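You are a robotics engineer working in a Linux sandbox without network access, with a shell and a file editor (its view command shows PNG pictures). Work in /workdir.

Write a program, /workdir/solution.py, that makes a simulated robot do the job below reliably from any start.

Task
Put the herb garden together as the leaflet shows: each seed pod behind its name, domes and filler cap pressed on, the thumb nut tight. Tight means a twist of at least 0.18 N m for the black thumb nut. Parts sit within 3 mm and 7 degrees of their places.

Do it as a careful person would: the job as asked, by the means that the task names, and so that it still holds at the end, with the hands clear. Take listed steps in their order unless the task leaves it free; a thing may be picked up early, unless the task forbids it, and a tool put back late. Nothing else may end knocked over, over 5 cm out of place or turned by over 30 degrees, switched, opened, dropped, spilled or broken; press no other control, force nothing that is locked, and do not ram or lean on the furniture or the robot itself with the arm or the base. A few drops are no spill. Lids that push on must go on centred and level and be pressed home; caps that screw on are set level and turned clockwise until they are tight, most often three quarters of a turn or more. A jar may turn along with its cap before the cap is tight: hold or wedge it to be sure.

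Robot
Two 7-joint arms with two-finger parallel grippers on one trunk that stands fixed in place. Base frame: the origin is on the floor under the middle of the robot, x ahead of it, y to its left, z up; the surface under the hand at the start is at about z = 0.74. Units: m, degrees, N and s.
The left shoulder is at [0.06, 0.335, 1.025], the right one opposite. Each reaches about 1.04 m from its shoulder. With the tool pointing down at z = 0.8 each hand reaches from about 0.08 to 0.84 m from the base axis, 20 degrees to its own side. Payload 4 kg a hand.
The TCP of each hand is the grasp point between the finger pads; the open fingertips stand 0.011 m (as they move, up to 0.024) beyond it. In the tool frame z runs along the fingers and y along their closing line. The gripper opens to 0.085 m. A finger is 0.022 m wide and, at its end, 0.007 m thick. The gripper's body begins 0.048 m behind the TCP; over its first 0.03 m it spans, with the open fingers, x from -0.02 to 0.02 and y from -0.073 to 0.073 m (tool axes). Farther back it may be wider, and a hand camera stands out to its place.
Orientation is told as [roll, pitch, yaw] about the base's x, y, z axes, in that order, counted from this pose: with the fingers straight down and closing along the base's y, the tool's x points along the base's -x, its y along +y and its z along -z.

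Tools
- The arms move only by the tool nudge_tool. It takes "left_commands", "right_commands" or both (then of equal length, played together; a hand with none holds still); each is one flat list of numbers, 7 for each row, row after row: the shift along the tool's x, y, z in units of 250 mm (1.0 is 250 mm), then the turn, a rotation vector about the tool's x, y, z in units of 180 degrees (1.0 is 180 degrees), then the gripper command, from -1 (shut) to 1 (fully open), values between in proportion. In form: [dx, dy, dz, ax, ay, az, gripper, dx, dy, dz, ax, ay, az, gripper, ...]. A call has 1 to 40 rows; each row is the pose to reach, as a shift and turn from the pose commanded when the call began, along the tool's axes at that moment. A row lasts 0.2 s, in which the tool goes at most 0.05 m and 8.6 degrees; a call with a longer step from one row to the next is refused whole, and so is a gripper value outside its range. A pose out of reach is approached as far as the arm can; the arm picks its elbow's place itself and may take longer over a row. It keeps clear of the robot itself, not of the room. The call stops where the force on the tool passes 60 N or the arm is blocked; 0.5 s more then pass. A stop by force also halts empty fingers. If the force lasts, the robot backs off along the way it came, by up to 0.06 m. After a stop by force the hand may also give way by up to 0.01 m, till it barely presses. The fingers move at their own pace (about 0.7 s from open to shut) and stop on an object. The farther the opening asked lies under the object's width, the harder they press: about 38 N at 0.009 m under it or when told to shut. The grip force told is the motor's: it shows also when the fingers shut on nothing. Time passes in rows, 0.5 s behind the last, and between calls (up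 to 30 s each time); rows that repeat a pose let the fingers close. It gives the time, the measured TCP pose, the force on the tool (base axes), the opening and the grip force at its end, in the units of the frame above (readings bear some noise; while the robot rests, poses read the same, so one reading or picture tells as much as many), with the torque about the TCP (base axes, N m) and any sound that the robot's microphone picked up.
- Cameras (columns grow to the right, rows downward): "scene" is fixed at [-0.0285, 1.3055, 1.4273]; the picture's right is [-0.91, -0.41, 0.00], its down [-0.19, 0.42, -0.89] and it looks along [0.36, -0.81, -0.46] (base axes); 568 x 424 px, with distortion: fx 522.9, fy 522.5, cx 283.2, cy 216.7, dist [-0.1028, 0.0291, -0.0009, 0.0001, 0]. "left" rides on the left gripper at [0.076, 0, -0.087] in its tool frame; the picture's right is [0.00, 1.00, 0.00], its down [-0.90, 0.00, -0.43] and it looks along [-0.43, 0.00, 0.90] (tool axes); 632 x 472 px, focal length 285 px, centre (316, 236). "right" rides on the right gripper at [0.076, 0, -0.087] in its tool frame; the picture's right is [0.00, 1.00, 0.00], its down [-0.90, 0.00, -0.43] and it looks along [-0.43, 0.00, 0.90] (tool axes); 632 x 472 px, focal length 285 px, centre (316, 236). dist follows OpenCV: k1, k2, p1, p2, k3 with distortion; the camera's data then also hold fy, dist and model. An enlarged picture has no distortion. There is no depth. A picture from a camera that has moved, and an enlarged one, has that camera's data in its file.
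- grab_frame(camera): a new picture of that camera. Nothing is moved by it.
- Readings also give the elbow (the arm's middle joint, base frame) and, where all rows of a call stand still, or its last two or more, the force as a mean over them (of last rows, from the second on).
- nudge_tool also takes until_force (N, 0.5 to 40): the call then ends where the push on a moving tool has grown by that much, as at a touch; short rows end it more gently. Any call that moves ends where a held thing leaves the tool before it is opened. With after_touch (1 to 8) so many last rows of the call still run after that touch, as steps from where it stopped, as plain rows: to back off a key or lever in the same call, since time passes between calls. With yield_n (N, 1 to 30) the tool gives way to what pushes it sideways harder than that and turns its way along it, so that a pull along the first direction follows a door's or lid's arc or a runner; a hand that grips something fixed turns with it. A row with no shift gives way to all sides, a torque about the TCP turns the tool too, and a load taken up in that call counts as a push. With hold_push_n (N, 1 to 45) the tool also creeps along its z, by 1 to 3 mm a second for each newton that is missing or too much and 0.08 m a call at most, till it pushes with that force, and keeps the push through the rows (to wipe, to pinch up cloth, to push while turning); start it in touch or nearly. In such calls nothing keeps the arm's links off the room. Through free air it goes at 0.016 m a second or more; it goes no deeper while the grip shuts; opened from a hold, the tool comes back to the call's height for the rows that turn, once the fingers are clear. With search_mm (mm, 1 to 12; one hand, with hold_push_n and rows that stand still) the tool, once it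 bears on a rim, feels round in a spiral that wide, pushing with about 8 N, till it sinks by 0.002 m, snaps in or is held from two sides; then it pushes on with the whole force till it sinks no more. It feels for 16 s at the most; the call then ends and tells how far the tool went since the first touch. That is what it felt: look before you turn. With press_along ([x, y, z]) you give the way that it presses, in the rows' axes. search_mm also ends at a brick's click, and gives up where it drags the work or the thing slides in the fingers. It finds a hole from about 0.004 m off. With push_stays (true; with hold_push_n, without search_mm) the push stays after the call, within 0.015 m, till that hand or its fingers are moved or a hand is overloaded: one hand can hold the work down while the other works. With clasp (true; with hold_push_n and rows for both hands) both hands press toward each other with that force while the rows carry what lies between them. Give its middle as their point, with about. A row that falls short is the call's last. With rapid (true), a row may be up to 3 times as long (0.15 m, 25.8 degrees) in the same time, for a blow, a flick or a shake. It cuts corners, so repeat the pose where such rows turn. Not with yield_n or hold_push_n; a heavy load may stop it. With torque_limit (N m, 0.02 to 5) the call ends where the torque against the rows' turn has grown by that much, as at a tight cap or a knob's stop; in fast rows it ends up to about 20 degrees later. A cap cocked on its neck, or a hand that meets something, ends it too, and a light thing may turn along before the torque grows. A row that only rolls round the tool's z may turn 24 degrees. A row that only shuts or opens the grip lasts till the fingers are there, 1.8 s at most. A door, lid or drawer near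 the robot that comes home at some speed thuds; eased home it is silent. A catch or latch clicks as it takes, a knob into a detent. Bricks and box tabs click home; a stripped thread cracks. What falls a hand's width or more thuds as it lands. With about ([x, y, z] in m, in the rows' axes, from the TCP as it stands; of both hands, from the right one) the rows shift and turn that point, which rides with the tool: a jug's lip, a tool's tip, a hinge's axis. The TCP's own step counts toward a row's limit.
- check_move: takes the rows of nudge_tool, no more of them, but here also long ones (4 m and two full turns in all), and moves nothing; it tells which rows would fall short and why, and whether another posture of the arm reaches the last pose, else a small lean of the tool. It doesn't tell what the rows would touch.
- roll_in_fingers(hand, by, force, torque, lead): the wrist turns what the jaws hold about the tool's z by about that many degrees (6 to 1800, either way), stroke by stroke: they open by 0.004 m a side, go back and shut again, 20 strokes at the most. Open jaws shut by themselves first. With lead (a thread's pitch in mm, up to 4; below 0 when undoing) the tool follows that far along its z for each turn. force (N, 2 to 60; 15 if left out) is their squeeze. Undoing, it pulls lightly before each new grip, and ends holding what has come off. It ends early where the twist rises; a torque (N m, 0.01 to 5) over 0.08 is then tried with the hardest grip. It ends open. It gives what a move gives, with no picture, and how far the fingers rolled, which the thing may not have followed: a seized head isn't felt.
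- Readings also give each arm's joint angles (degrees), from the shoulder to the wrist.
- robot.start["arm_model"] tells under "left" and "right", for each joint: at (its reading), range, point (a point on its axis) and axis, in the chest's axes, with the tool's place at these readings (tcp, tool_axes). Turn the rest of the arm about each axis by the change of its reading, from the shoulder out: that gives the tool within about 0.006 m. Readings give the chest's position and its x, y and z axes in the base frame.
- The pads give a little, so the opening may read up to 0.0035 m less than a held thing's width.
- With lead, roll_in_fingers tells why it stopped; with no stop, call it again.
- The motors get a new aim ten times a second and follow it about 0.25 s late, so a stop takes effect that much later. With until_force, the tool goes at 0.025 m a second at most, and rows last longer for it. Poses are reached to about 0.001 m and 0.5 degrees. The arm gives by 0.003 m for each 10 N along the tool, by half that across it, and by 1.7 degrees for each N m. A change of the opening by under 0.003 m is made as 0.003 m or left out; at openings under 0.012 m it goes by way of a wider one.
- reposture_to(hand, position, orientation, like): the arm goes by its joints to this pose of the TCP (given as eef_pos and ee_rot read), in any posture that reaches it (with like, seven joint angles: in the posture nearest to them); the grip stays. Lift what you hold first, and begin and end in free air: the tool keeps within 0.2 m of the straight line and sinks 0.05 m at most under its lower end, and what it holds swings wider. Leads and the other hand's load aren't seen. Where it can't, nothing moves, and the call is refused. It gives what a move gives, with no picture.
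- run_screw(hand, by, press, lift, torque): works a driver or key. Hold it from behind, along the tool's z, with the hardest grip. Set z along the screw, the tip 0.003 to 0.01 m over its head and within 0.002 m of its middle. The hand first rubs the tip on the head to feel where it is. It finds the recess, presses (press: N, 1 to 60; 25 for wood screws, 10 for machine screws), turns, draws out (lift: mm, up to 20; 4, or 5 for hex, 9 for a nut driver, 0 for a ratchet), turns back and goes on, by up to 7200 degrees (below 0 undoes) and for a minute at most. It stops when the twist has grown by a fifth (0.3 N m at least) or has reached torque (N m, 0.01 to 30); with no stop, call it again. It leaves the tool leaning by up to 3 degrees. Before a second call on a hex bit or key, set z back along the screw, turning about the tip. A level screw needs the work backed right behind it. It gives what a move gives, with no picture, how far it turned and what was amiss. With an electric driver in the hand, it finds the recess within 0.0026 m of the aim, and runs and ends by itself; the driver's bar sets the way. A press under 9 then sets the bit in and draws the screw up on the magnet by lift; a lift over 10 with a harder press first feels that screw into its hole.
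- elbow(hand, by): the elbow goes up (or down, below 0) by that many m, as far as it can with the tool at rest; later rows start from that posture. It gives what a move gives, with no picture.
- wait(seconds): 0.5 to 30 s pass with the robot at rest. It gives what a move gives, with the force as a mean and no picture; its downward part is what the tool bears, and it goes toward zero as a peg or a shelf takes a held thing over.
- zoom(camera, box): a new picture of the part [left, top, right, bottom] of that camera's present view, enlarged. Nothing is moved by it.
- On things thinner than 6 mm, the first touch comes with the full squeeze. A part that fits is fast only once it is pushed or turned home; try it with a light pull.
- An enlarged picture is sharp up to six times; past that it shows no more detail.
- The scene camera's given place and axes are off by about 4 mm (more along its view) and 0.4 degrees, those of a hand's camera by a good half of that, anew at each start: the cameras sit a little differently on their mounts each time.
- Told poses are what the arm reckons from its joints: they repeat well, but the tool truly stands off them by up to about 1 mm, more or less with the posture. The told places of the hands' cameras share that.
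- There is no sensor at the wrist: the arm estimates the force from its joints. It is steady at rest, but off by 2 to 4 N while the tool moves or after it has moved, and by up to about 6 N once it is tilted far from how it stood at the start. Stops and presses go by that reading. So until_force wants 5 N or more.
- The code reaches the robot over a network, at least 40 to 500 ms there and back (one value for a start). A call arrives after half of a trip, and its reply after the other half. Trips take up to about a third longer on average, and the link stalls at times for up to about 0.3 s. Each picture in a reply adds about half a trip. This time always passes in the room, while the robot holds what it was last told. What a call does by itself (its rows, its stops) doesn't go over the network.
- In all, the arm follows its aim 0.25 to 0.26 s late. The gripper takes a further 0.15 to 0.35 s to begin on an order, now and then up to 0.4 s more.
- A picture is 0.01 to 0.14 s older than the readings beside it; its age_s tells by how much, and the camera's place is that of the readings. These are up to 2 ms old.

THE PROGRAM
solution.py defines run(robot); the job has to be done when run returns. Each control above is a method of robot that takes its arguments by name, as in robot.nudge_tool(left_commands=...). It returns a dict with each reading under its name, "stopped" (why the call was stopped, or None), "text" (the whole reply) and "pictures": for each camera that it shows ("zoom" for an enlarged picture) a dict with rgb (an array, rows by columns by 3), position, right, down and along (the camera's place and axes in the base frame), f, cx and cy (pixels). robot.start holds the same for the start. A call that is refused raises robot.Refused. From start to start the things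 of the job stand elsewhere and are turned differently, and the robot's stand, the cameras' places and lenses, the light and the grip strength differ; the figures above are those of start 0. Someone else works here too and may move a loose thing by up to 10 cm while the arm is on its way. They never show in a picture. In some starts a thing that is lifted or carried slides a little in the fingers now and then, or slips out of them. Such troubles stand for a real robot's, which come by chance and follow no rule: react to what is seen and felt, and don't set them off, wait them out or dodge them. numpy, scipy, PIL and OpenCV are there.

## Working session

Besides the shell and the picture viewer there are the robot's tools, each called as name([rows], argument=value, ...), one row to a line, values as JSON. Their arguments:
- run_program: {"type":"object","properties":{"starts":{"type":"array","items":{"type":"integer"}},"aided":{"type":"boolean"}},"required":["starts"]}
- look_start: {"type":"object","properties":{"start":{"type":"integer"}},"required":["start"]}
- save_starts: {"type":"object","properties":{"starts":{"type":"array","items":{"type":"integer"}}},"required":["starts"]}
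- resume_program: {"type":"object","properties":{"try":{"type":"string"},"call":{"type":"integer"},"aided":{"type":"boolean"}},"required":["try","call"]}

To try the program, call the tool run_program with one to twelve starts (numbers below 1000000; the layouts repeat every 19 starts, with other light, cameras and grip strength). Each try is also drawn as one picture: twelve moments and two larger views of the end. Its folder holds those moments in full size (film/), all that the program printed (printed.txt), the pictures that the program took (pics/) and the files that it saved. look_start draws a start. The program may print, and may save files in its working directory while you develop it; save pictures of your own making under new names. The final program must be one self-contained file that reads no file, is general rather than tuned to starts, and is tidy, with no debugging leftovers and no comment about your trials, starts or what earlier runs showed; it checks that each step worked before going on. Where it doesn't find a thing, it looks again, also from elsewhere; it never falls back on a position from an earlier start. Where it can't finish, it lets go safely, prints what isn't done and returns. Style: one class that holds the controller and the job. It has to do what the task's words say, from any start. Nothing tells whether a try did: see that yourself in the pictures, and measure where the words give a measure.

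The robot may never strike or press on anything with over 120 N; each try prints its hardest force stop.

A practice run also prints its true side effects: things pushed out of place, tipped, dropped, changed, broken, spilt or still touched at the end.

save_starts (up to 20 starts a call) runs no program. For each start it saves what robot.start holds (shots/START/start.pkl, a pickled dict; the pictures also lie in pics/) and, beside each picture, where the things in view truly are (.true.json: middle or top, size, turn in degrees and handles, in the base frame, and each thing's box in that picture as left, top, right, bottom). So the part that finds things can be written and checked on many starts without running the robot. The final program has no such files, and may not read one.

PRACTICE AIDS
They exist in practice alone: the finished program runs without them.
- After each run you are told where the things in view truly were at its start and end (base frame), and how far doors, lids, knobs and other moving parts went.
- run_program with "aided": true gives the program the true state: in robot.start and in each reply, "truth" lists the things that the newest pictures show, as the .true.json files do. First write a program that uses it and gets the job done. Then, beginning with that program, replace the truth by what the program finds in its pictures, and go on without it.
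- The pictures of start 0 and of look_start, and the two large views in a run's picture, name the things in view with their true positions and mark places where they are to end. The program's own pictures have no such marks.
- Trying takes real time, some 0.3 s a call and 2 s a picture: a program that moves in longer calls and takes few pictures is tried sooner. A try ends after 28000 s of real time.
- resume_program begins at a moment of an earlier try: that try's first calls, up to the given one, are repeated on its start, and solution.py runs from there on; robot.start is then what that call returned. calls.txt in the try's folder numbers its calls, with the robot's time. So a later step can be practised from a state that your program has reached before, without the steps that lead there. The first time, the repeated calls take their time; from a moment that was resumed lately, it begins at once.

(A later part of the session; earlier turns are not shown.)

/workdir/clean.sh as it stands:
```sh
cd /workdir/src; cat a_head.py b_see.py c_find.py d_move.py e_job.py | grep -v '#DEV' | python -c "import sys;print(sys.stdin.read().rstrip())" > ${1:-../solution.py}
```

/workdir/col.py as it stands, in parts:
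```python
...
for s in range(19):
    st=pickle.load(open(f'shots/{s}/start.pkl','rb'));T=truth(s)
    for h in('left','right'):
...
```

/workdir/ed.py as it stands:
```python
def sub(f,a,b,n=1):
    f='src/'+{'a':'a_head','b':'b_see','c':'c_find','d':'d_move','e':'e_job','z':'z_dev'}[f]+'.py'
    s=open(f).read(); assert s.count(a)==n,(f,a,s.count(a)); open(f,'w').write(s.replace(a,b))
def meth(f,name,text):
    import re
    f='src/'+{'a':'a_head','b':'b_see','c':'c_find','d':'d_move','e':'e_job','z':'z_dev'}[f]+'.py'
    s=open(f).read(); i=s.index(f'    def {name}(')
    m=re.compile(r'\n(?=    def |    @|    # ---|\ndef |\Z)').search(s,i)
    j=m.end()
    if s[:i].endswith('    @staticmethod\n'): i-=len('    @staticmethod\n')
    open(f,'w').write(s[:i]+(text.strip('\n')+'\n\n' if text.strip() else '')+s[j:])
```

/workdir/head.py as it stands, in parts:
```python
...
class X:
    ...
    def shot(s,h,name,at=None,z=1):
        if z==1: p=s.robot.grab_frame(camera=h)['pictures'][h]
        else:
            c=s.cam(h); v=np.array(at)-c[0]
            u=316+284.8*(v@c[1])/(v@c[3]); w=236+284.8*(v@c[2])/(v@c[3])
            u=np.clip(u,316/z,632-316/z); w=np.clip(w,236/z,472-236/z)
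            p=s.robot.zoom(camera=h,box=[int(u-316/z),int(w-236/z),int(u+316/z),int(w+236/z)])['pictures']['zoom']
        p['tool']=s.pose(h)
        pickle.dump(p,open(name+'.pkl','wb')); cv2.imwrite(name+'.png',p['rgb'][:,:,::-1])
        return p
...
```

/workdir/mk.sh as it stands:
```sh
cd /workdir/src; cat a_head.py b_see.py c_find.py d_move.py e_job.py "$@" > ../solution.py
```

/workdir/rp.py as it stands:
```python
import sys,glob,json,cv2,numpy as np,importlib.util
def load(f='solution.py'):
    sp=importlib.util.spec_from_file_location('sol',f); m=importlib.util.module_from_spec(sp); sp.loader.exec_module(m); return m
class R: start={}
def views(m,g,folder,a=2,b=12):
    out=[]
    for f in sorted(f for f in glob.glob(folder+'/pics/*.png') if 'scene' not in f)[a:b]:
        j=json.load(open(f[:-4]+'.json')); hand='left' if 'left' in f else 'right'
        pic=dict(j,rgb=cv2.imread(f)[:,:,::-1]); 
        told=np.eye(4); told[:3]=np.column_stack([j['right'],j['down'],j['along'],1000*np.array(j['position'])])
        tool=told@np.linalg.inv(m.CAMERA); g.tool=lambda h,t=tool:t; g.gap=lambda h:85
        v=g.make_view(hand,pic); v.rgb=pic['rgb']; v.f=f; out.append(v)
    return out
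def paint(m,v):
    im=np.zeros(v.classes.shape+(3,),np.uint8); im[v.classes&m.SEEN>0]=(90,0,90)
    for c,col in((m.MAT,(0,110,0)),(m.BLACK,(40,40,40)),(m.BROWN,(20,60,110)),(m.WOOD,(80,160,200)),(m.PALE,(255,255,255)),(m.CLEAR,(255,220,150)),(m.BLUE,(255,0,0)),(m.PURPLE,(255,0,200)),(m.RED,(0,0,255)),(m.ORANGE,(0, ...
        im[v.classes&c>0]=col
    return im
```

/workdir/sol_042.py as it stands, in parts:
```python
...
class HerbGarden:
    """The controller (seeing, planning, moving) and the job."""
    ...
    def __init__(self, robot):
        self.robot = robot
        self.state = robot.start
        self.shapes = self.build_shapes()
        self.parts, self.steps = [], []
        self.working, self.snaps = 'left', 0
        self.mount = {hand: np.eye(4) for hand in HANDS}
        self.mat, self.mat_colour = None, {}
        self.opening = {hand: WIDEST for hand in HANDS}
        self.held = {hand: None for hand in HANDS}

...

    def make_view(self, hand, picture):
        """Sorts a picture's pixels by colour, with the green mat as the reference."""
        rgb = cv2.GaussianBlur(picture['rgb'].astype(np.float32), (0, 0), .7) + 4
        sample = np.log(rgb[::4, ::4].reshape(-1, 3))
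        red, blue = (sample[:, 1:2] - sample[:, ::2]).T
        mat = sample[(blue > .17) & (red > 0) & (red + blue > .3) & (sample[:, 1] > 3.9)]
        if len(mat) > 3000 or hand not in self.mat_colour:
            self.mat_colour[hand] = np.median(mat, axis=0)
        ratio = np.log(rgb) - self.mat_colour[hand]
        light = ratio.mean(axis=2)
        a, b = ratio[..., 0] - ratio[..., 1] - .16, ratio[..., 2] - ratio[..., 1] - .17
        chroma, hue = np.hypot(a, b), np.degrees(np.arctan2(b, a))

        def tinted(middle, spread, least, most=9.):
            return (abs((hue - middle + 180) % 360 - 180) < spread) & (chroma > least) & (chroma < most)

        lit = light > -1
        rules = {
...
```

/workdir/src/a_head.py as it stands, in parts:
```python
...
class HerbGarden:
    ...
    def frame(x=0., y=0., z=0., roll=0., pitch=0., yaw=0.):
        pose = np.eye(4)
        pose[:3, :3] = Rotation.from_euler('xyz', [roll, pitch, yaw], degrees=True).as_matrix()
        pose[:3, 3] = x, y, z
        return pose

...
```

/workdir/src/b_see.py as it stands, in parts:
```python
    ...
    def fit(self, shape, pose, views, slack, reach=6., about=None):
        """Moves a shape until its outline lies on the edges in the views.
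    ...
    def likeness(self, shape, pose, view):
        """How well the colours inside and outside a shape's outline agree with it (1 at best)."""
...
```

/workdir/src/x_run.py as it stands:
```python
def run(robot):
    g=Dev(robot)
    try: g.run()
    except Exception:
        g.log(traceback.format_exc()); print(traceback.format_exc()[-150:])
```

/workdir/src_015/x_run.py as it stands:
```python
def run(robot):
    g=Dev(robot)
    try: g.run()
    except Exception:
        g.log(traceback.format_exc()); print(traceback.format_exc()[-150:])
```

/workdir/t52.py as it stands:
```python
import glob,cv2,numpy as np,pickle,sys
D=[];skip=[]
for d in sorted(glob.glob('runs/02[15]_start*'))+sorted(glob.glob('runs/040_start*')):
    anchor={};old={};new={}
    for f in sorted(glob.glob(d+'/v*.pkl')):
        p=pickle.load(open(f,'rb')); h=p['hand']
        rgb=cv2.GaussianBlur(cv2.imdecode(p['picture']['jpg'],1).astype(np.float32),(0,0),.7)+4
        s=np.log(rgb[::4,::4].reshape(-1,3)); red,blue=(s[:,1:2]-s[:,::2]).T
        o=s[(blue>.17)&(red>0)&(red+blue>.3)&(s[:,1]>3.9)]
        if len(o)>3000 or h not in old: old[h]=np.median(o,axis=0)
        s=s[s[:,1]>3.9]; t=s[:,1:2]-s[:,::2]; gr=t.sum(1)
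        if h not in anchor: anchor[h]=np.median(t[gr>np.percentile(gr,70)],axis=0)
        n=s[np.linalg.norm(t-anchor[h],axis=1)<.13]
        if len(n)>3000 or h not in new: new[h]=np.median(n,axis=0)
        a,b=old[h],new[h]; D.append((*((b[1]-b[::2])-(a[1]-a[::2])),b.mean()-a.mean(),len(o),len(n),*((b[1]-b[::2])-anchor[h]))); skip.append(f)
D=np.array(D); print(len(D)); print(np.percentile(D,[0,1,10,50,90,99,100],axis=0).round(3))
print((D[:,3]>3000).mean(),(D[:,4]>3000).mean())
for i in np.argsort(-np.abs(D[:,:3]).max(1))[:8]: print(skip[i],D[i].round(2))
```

```bash
cd /workdir && sed -i 's/n=s\[np.linalg.norm(t-anchor\[h\],axis=1)<.13\]/sh=t-anchor[h]; n=s[(sh.sum(1)>-.1)\&(abs(sh).max(1)<.15)]/; s/^D=\[\];skip=\[\]/D=[];skip=[];np.set_printoptions(suppress=True,linewidth=150)/' t52.py && python t52.py
```

```text
2796
[[   -0.068    -0.081    -0.143  1728.     1976.       -0.077    -0.077]
 [   -0.021    -0.027    -0.035  3283.95   3532.25     -0.046    -0.053]
 [   -0.007    -0.008    -0.008  4855.5    4976.       -0.025    -0.033]
 [   -0.       -0.       -0.     7799.     8118.       -0.011    -0.015]
 [    0.002     0.002     0.024 11593.    12095.5       0.005     0.006]
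 [    0.009     0.012     0.089 14025.35  14042.7       0.02      0.028]
 [    0.039     0.038     0.29  15103.    14789.        0.035     0.056]]
0.9932045779685265 0.998211731044349
runs/040_start95/v032.pkl [  -0.03   -0.03    0.29 5983.   7836.     -0.03   -0.03]
runs/040_start95/v036.pkl [  -0.02   -0.03    0.28 5991.   8063.     -0.02   -0.04]
runs/040_start95/v044.pkl [  -0.04   -0.06    0.26 6709.   8580.     -0.02   -0.03]
runs/040_start95/v048.pkl [  -0.07   -0.08    0.21 6973.   8455.     -0.02   -0.03]
runs/025_start73/v070.pkl [   0.     -0.02    0.21 2441.   3560.     -0.01    0.  ]
runs/025_start73/v082.pkl [   0.     -0.02    0.21 2772.   4902.     -0.01   -0.01]
runs/040_start95/v047.pkl [  -0.03   -0.03    0.19 6970.   8593.     -0.02   -0.03]
runs/025_start79/v078.pkl [  -0.04   -0.08    0.18 4718.   5952.     -0.03   -0.  ]
```

```bash
cd /workdir && python - <<'EOF'
from ed import *
sub('b','''    def make_view(self, hand, picture):
        """Sorts a picture's pixels by colour, with the green mat as the reference."""
        rgb = cv2.GaussianBlur(picture['rgb'].astype(np.float32), (0, 0), .7) + 4
        sample = np.log(rgb[::4, ::4].reshape(-1, 3))
        red, blue = (sample[:, 1:2] - sample[:, ::2]).T
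        mat = sample[(blue > .17) & (red > 0) & (red + blue > .3) & (sample[:, 1] > 3.9)]
        if len(mat) > 3000 or hand not in self.mat_colour:
            self.mat_colour[hand] = np.median(mat, axis=0)
        ratio = np.log(rgb) - self.mat_colour[hand]
''','''    def against_mat(self, hand, rgb):
        """The logarithm of a picture's colours over the mat's, which rids them of the camera's colour cast.

        In a camera's first picture the mat is the greenest large area; later it is known by that tint.
        """
        sample = np.log(rgb[::4, ::4].reshape(-1, 3))
        sample = sample[sample[:, 1] > 3.9]
        tints = sample[:, 1:2] - sample[:, ::2]
        if hand not in self.mat_tint:
            greenness = tints.sum(axis=1)
            self.mat_tint[hand] = np.median(tints[greenness > np.percentile(greenness, 70)], axis=0)
        shifts = tints - self.mat_tint[hand]
        mat = sample[(shifts.sum(axis=1) > -.1) & (abs(shifts).max(axis=1) < .15)]
        if len(mat) > 3000 or hand not in self.mat_colour:
            self.mat_colour[hand] = np.median(mat, axis=0)
        return np.log(rgb) - self.mat_colour[hand]

    def make_view(self, hand, picture):
        """Sorts a picture's pixels by colour, with the green mat as the reference."""
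        rgb = cv2.GaussianBlur(picture['rgb'].astype(np.float32), (0, 0), .7) + 4
        ratio = self.against_mat(hand, rgb)
''')
sub('a',"self.mat, self.mat_colour = None, {}","self.mat, self.mat_tint, self.mat_colour = None, {}, {}")
EOF
sh clean.sh /workdir/v/new.py; cat > t53.py <<'EOF'
from rp import *
import pickle
mo,mn=load('sol_042.py'),load('v/new.py'); rows=[[],[],[]]
for d,n in(('040_start95',32),('040_start95',48),('025_start73',70),('025_start79',78)):
    P=[pickle.load(open(f'runs/{d}/v{k:03d}.pkl','rb')) for k in(0,1,n)]
    for r,m in((1,mo),(2,mn)):
        g=m.HerbGarden(R)
        for p in P:
            g.state=p['state']; rgb=cv2.imdecode(p['picture']['jpg'],1); v=g.make_view(p['hand'],dict(p['picture'],rgb=rgb))
        rows[r].append(cv2.resize(paint(m,v),(474,354),interpolation=cv2.INTER_NEAREST))
    rows[0].append(cv2.resize(rgb[:,:,::-1],(474,354)))
cv2.imwrite('v/m1.png',np.vstack([np.hstack(r) for r in rows]))
EOF
python t53.py
```

```text
(no output)
```

View /workdir/v/m1.png

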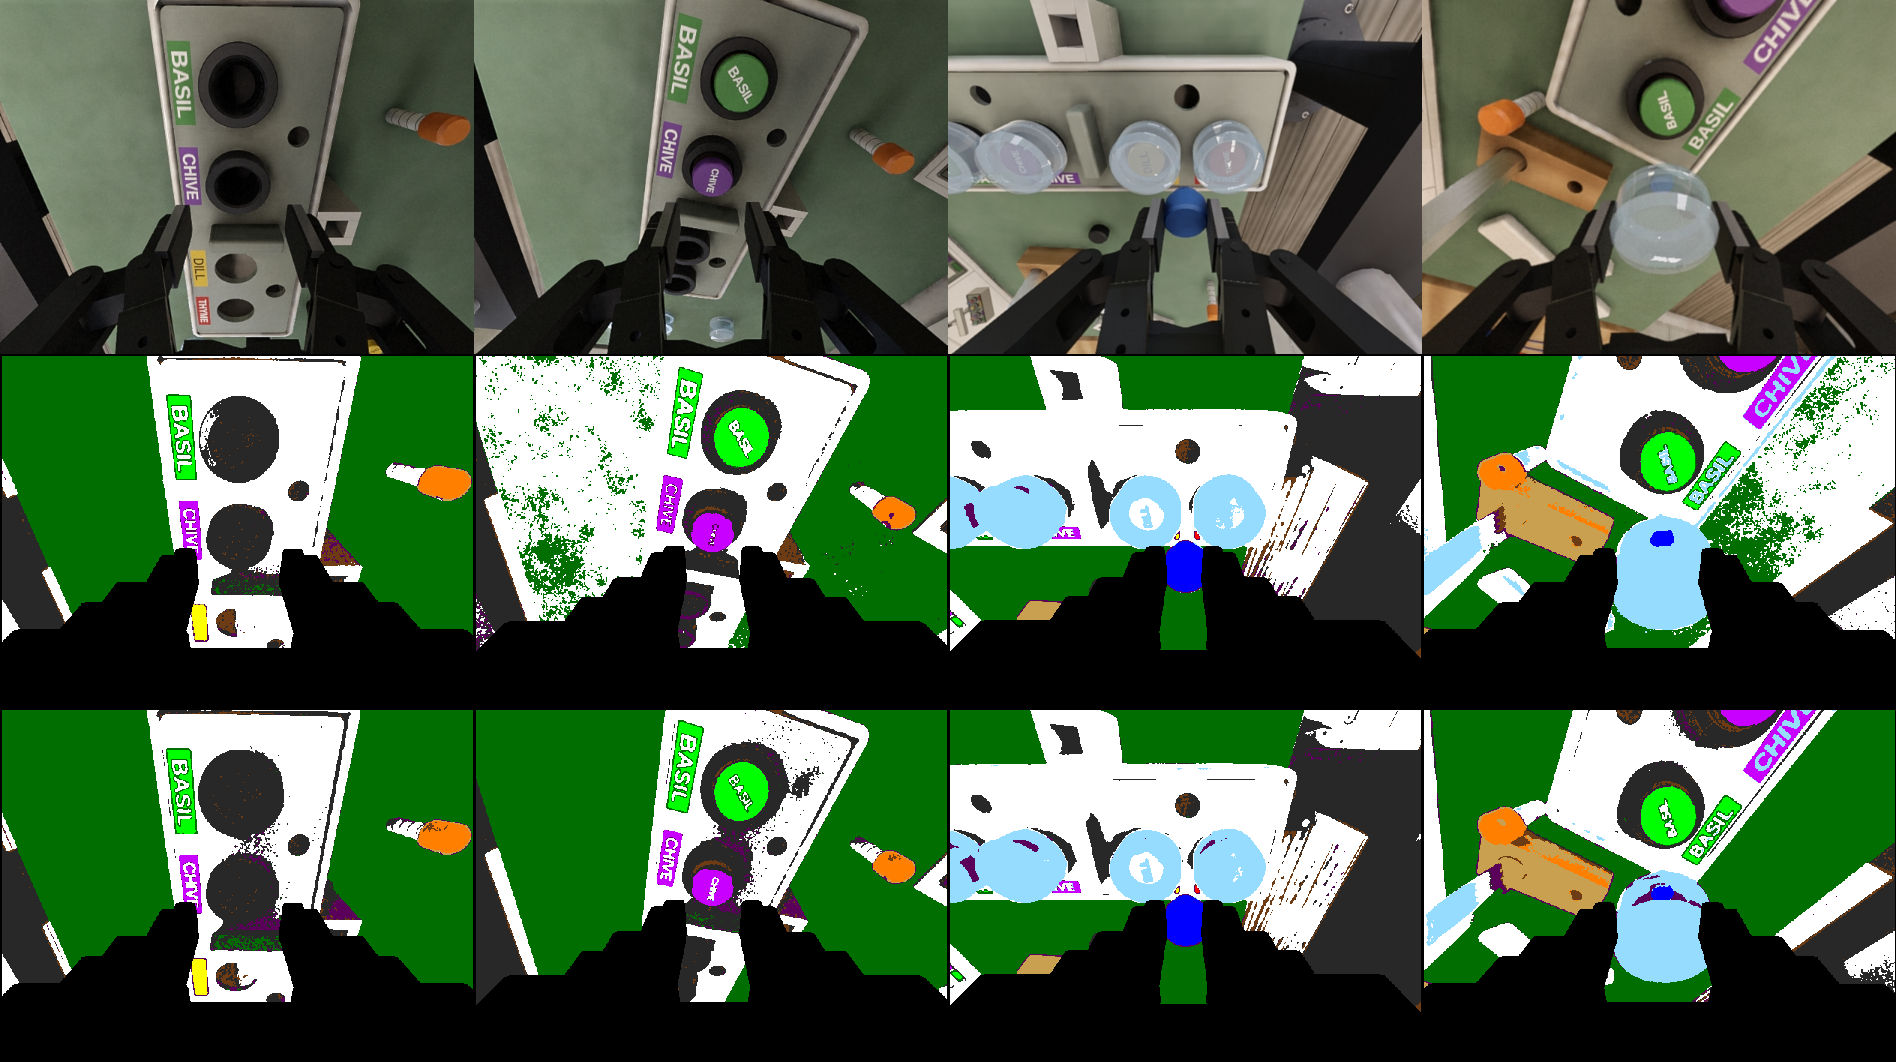

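```bash
cd /workdir && cat > t54.py <<'EOF'
from rp import *
import pickle
np.set_printoptions(suppress=True,linewidth=150)
m=load('v/new.py'); S={}
for d in sorted(glob.glob('shots/*')):
    st=pickle.load(open(d+'/start.pkl','rb'))
    for h in m.HANDS:
        g=m.HerbGarden(R) if 'g' not in dir() else g; g.mat_tint={}; g.mat_colour={}; g.state=st
        v=g.make_view(h,st['pictures'][h])
        for t in json.load(open(f'{d}/pics/000_{h}.true.json'))['things']:
            k=next((k for k in m.ROUND+('deck',) if k in t['name'].split()),None)
            if not k or 'box' not in t: continue
            pose=g.frame(*1000*np.array(t['centre'][:2]),740,yaw=t['yaw'])
            r=g.fit(g.shapes[k],pose,[v],(4,4,0,0,0,2*(k=='deck')),6)
            if r.shown>.9: S.setdefault(k,[]).append((g.likeness(g.shapes[k],r.pose,v),r.match,d,h,t['box']))
for k,r in S.items(): print(k,len(r),np.percentile([x[0] for x in r],[0,2,10,50]).round(2),np.percentile([x[1] for x in r],[0,2,10,50]).round(2))
pickle.dump(S,open('v/S.pkl','wb'))
ims=[]
for k,r in S.items():
    row=[]
    for l,mt,d,h,b in sorted(r,key=lambda x:x[0])[:6]:
        st=pickle.load(open(d+'/start.pkl','rb')); g.mat_tint={}; g.mat_colour={}; g.state=st; v=g.make_view(h,st['pictures'][h])
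        cx,cy=(b[0]+b[2])//2,(b[1]+b[3])//2; s=int(max(b[2]-b[0],b[3]-b[1])*1.5)
        for im in(st['pictures'][h]['rgb'][:,:,::-1].copy(),paint(m,v)):
            row.append(cv2.resize(cv2.getRectSubPix(im,(s,s),(cx,cy)),(120,120)))
        cv2.putText(row[-2],f'{d[6:]}{h[0]} {l:.2f}',(1,12),0,.42,(0,255,255),1)
    ims.append(np.hstack(row+[row[0]*0]*(12-len(row))))
cv2.imwrite('v/m1.png',np.vstack(ims))
EOF
python t54.py
```

```text
deck 130 [0.41 0.44 0.49 0.56] [0.74 0.79 0.91 0.96]
basil 174 [0.15 0.25 0.37 0.63] [0.57 0.73 0.86 0.95]
basket 515 [0.59 0.76 0.86 0.93] [0.77 0.94 0.99 1.  ]
dipstick 119 [0.31 0.38 0.64 0.86] [0.52 0.63 0.91 1.  ]
dill 163 [0.29 0.47 0.73 0.81] [0.7  0.83 0.89 0.95]
dome 351 [0.58 0.72 0.9  0.94] [0.71 0.75 0.88 1.  ]
chive 107 [0.25 0.28 0.29 0.67] [0.55 0.58 0.67 0.91]
thyme 137 [0.27 0.52 0.8  0.9 ] [0.47 0.59 0.73 0.93]
```

View /workdir/v/m1.png

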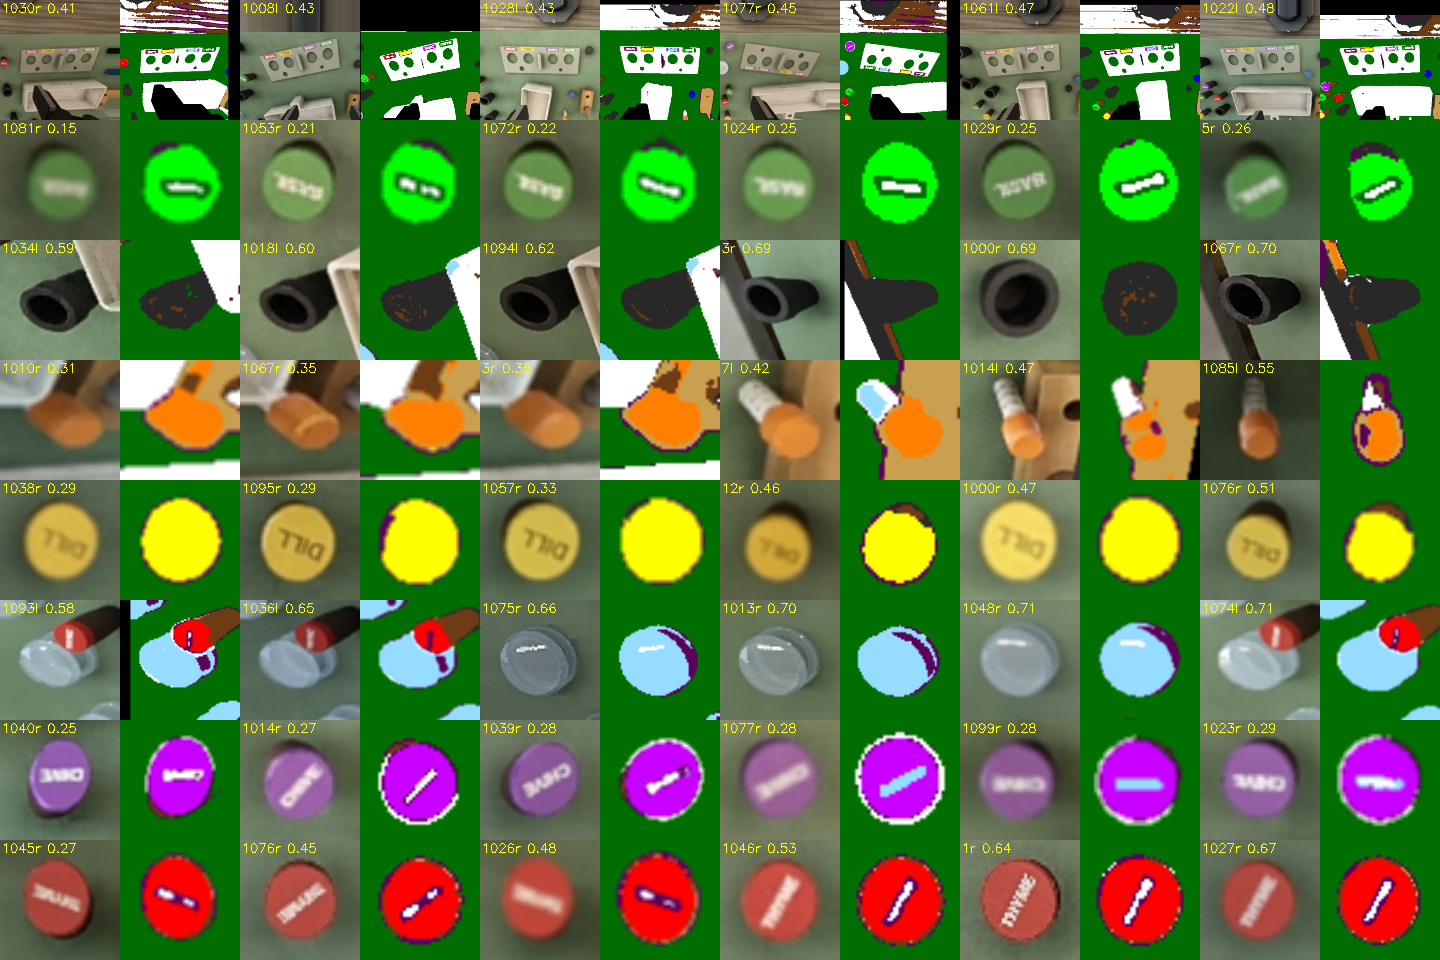

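```bash
cd /workdir && python - <<'EOF'
import glob,re,numpy as np
R={}
for f in sorted(glob.glob('runs/02[015]_start*/log.txt')+glob.glob('runs/040_start*/log.txt')):
    for l in open(f):
        m=re.search(r" locate \('(\w+)', (\w+), \[(.*?)\]",l)
        if m:
            a,s,k=map(float,m[3].split(',')); R.setdefault(m[1],[]).append((a-max(.5,1.05-k),a,s,k,m[2],f[5:16]))
for k,r in R.items():
    ok=[x for x in r if x[4]=='True']; bad=[x for x in r if x[4]!='True']
    print(k,len(ok),'margin',np.percentile([x[0] for x in ok],[0,5,50]).round(2),'like',np.percentile([x[3] for x in ok],[0,5,50]).round(2),'bad',[(x[1],x[3],x[5][-2:]) for x in bad][:6])
R={}
for f in sorted(glob.glob('runs/02[015]_start*/log.txt')+glob.glob('runs/040_start*/log.txt')):
    for l in open(f):
        m=re.search(r" is_seated \('(\w+)', (\w+), \[(.*?)\]",l)
        if m: R.setdefault(m[1],[]).append((*map(float,m[3].split(',')),m[2],f[5:16]))
for k,r in R.items():
    ok=np.array([x[:3] for x in r if x[3]=='True']); bad=[x for x in r if x[3]!='True']
    print(k,len(ok),np.percentile(ok,[0,50,100],axis=0).T.round(2).tolist(),'bad',[(*x[:3],x[4][-2:]) for x in bad][:6])
EOF
```

```text
deck 68 margin [0.12 0.45 0.48] like [0.25 0.55 0.65] bad [(0.51, 0.16, '70'), (0.38, 0.06, '70'), (0.16, -0.66, '78')]
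basket 251 margin [0.23 0.45 0.5 ] like [0.66 0.8  0.92] bad [(0.04, -1.03, '57'), (0.0, -0.94, '63'), (0.0, -0.93, '67'), (0.0, -0.93, '75'), (0.0, -0.94, '95'), (0.0, -0.67, '95')]
basil 65 margin [0.36 0.43 0.49] like [0.49 0.69 0.78] bad [(0.01, -0.93, '79')]
dome 269 margin [0.07 0.23 0.47] like [0.41 0.61 0.94] bad [(0.51, 0.39, '20'), (0.5, 0.39, '20'), (0.49, 0.39, '20'), (0.5, 0.38, '20'), (0.49, 0.39, '20'), (0.48, 0.39, '20')]
cap 76 margin [0.3  0.39 0.48] like [0.86 0.89 0.91] bad []
nut 68 margin [0.28 0.33 0.5 ] like [0.78 0.85 0.91] bad []
chive 56 margin [0.43 0.46 0.5 ] like [0.75 0.78 0.81] bad []
dill 57 margin [0.4  0.43 0.47] like [0.75 0.77 0.81] bad [(0.06, -0.93, '61')]
thyme 56 margin [0.44 0.47 0.5 ] like [0.89 0.9  0.93] bad [(0.0, -0.93, '10')]
dipstick 60 margin [0.23 0.35 0.48] like [0.34 0.48 0.75] bad []
hood 58 margin [0.11 0.14 0.3 ] like [0.39 0.55 0.92] bad []
post 2 margin [0.48 0.48 0.48] like [0.88 0.88 0.88] bad []
deck 30 [[0.91, 0.97, 1.0], [0.97, 1.0, 1.0], [0.69, 1.33, 1.74]] bad []
basket 114 [[0.74, 0.99, 1.0], [0.06, 0.8, 1.69], [0.24, 0.57, 0.88]] bad [(0.59, 10.61, 0.78, '63')]
cap 30 [[0.89, 0.99, 1.0], [0.64, 2.28, 4.2], [0.88, 0.91, 0.91]] bad []
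dome 113 [[0.66, 0.97, 1.0], [0.27, 1.34, 5.14], [0.12, 0.39, 0.7]] bad [(0.64, 6.97, 0.16, '61')]
basil 28 [[0.9, 1.0, 1.0], [0.32, 0.99, 1.82], [0.78, 0.91, 0.91]] bad []
chive 28 [[0.86, 1.0, 1.0], [0.32, 1.08, 2.22], [0.8, 0.91, 0.91]] bad []
dill 28 [[1.0, 1.0, 1.0], [0.47, 1.68, 2.96], [0.91, 0.91, 0.91]] bad []
thyme 28 [[0.95, 1.0, 1.0], [0.48, 1.31, 2.33], [0.57, 0.88, 0.91]] bad []
dipstick 28 [[0.9, 1.0, 1.0], [0.41, 1.38, 4.84], [0.54, 0.88, 0.91]] bad []
post 28 [[0.84, 0.97, 1.0], [0.33, 0.75, 1.76], [0.0, 0.0, 0.0]] bad []
hood 28 [[0.76, 0.84, 0.89], [1.52, 4.23, 5.12], [0.45, 0.64, 0.8]] bad []
nut 35 [[0.86, 1.0, 1.0], [0.4, 1.33, 4.81], [0.58, 0.88, 0.91]] bad [(0.06, 1.88, -0.5, '64'), (1.0, 6.77, 0.91, '64')]
```

```bash
cd /workdir && python - <<'EOF'
import pickle,numpy as np,cv2
rows=[r for r in pickle.load(open('v/casts.pkl','rb')) if r[0][0]>=1000]
def top(name,key,n=3): print(name,[(r[0],round(float(key(r)),2)) for r in sorted(rows,key=key)[:n]])
top('red lo',lambda r:r[3][0]); top('red hi',lambda r:-r[3][0]); top('blue lo',lambda r:r[3][1]); top('blue hi',lambda r:-r[3][1]); top('sum lo',lambda r:r[3].sum()); top('sum hi',lambda r:-r[3].sum()); top('dark',lambda r:r[4][1]); top('bright',lambda r:-r[4][1])
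def sharp(r):
    g=cv2.GaussianBlur(cv2.imread(r[1],0).astype(np.float32),(0,0),.6); a=np.hypot(cv2.Sobel(g,-1,1,0),cv2.Sobel(g,-1,0,1)); b=cv2.GaussianBlur(g,(0,0),2); b=np.hypot(cv2.Sobel(b,-1,1,0),cv2.Sobel(b,-1,0,1)); return np.percentile(a,99.5)/np.percentile(b,99.5)
def noise(r):
    g=cv2.imread(r[1],0).astype(np.float32); return -np.mean(np.minimum(abs(g-cv2.GaussianBlur(g,(0,0),1.5)),6))
top('blur',sharp); top('noise',noise)
EOF
sh mk.sh z_dev.py x_run.py; timeout 500 python dry.py 0 2>&1 | cut -c1-100
```

```text
red lo [((1053, 'r'), 0.05), ((1032, 'r'), 0.06), ((1063, 'l'), 0.06)]
red hi [((1026, 'l'), -0.27), ((1085, 'r'), -0.24), ((1087, 'l'), -0.24)]
blue lo [((1088, 'r'), 0.14), ((1036, 'l'), 0.14), ((1096, 'r'), 0.15)]
blue hi [((1063, 'l'), -0.38), ((1072, 'l'), -0.35), ((1035, 'l'), -0.34)]
sum lo [((1036, 'r'), 0.31), ((1082, 'r'), 0.32), ((1097, 'r'), 0.32)]
sum hi [((1026, 'l'), -0.5), ((1035, 'l'), -0.48), ((1065, 'l'), -0.47)]
dark [((1021, 'l'), 4.43), ((1035, 'l'), 4.52), ((1043, 'l'), 4.54)]
bright [((1028, 'r'), -5.07), ((1028, 'l'), -5.05), ((1022, 'r'), -5.03)]
blur [((1030, 'r'), 1.62), ((1008, 'l'), 1.62), ((1069, 'r'), 1.63)]
noise [((1014, 'l'), -2.64), ((1034, 'l'), -2.62), ((1033, 'l'), -2.59)]
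The herb garden is put together.
0 20s sim452 calls249 drag[-20. -20.] deck:r(2) bask:l(1) bask:r(1) bask:r(0) bask:r(0) basi:r(1) ch
```

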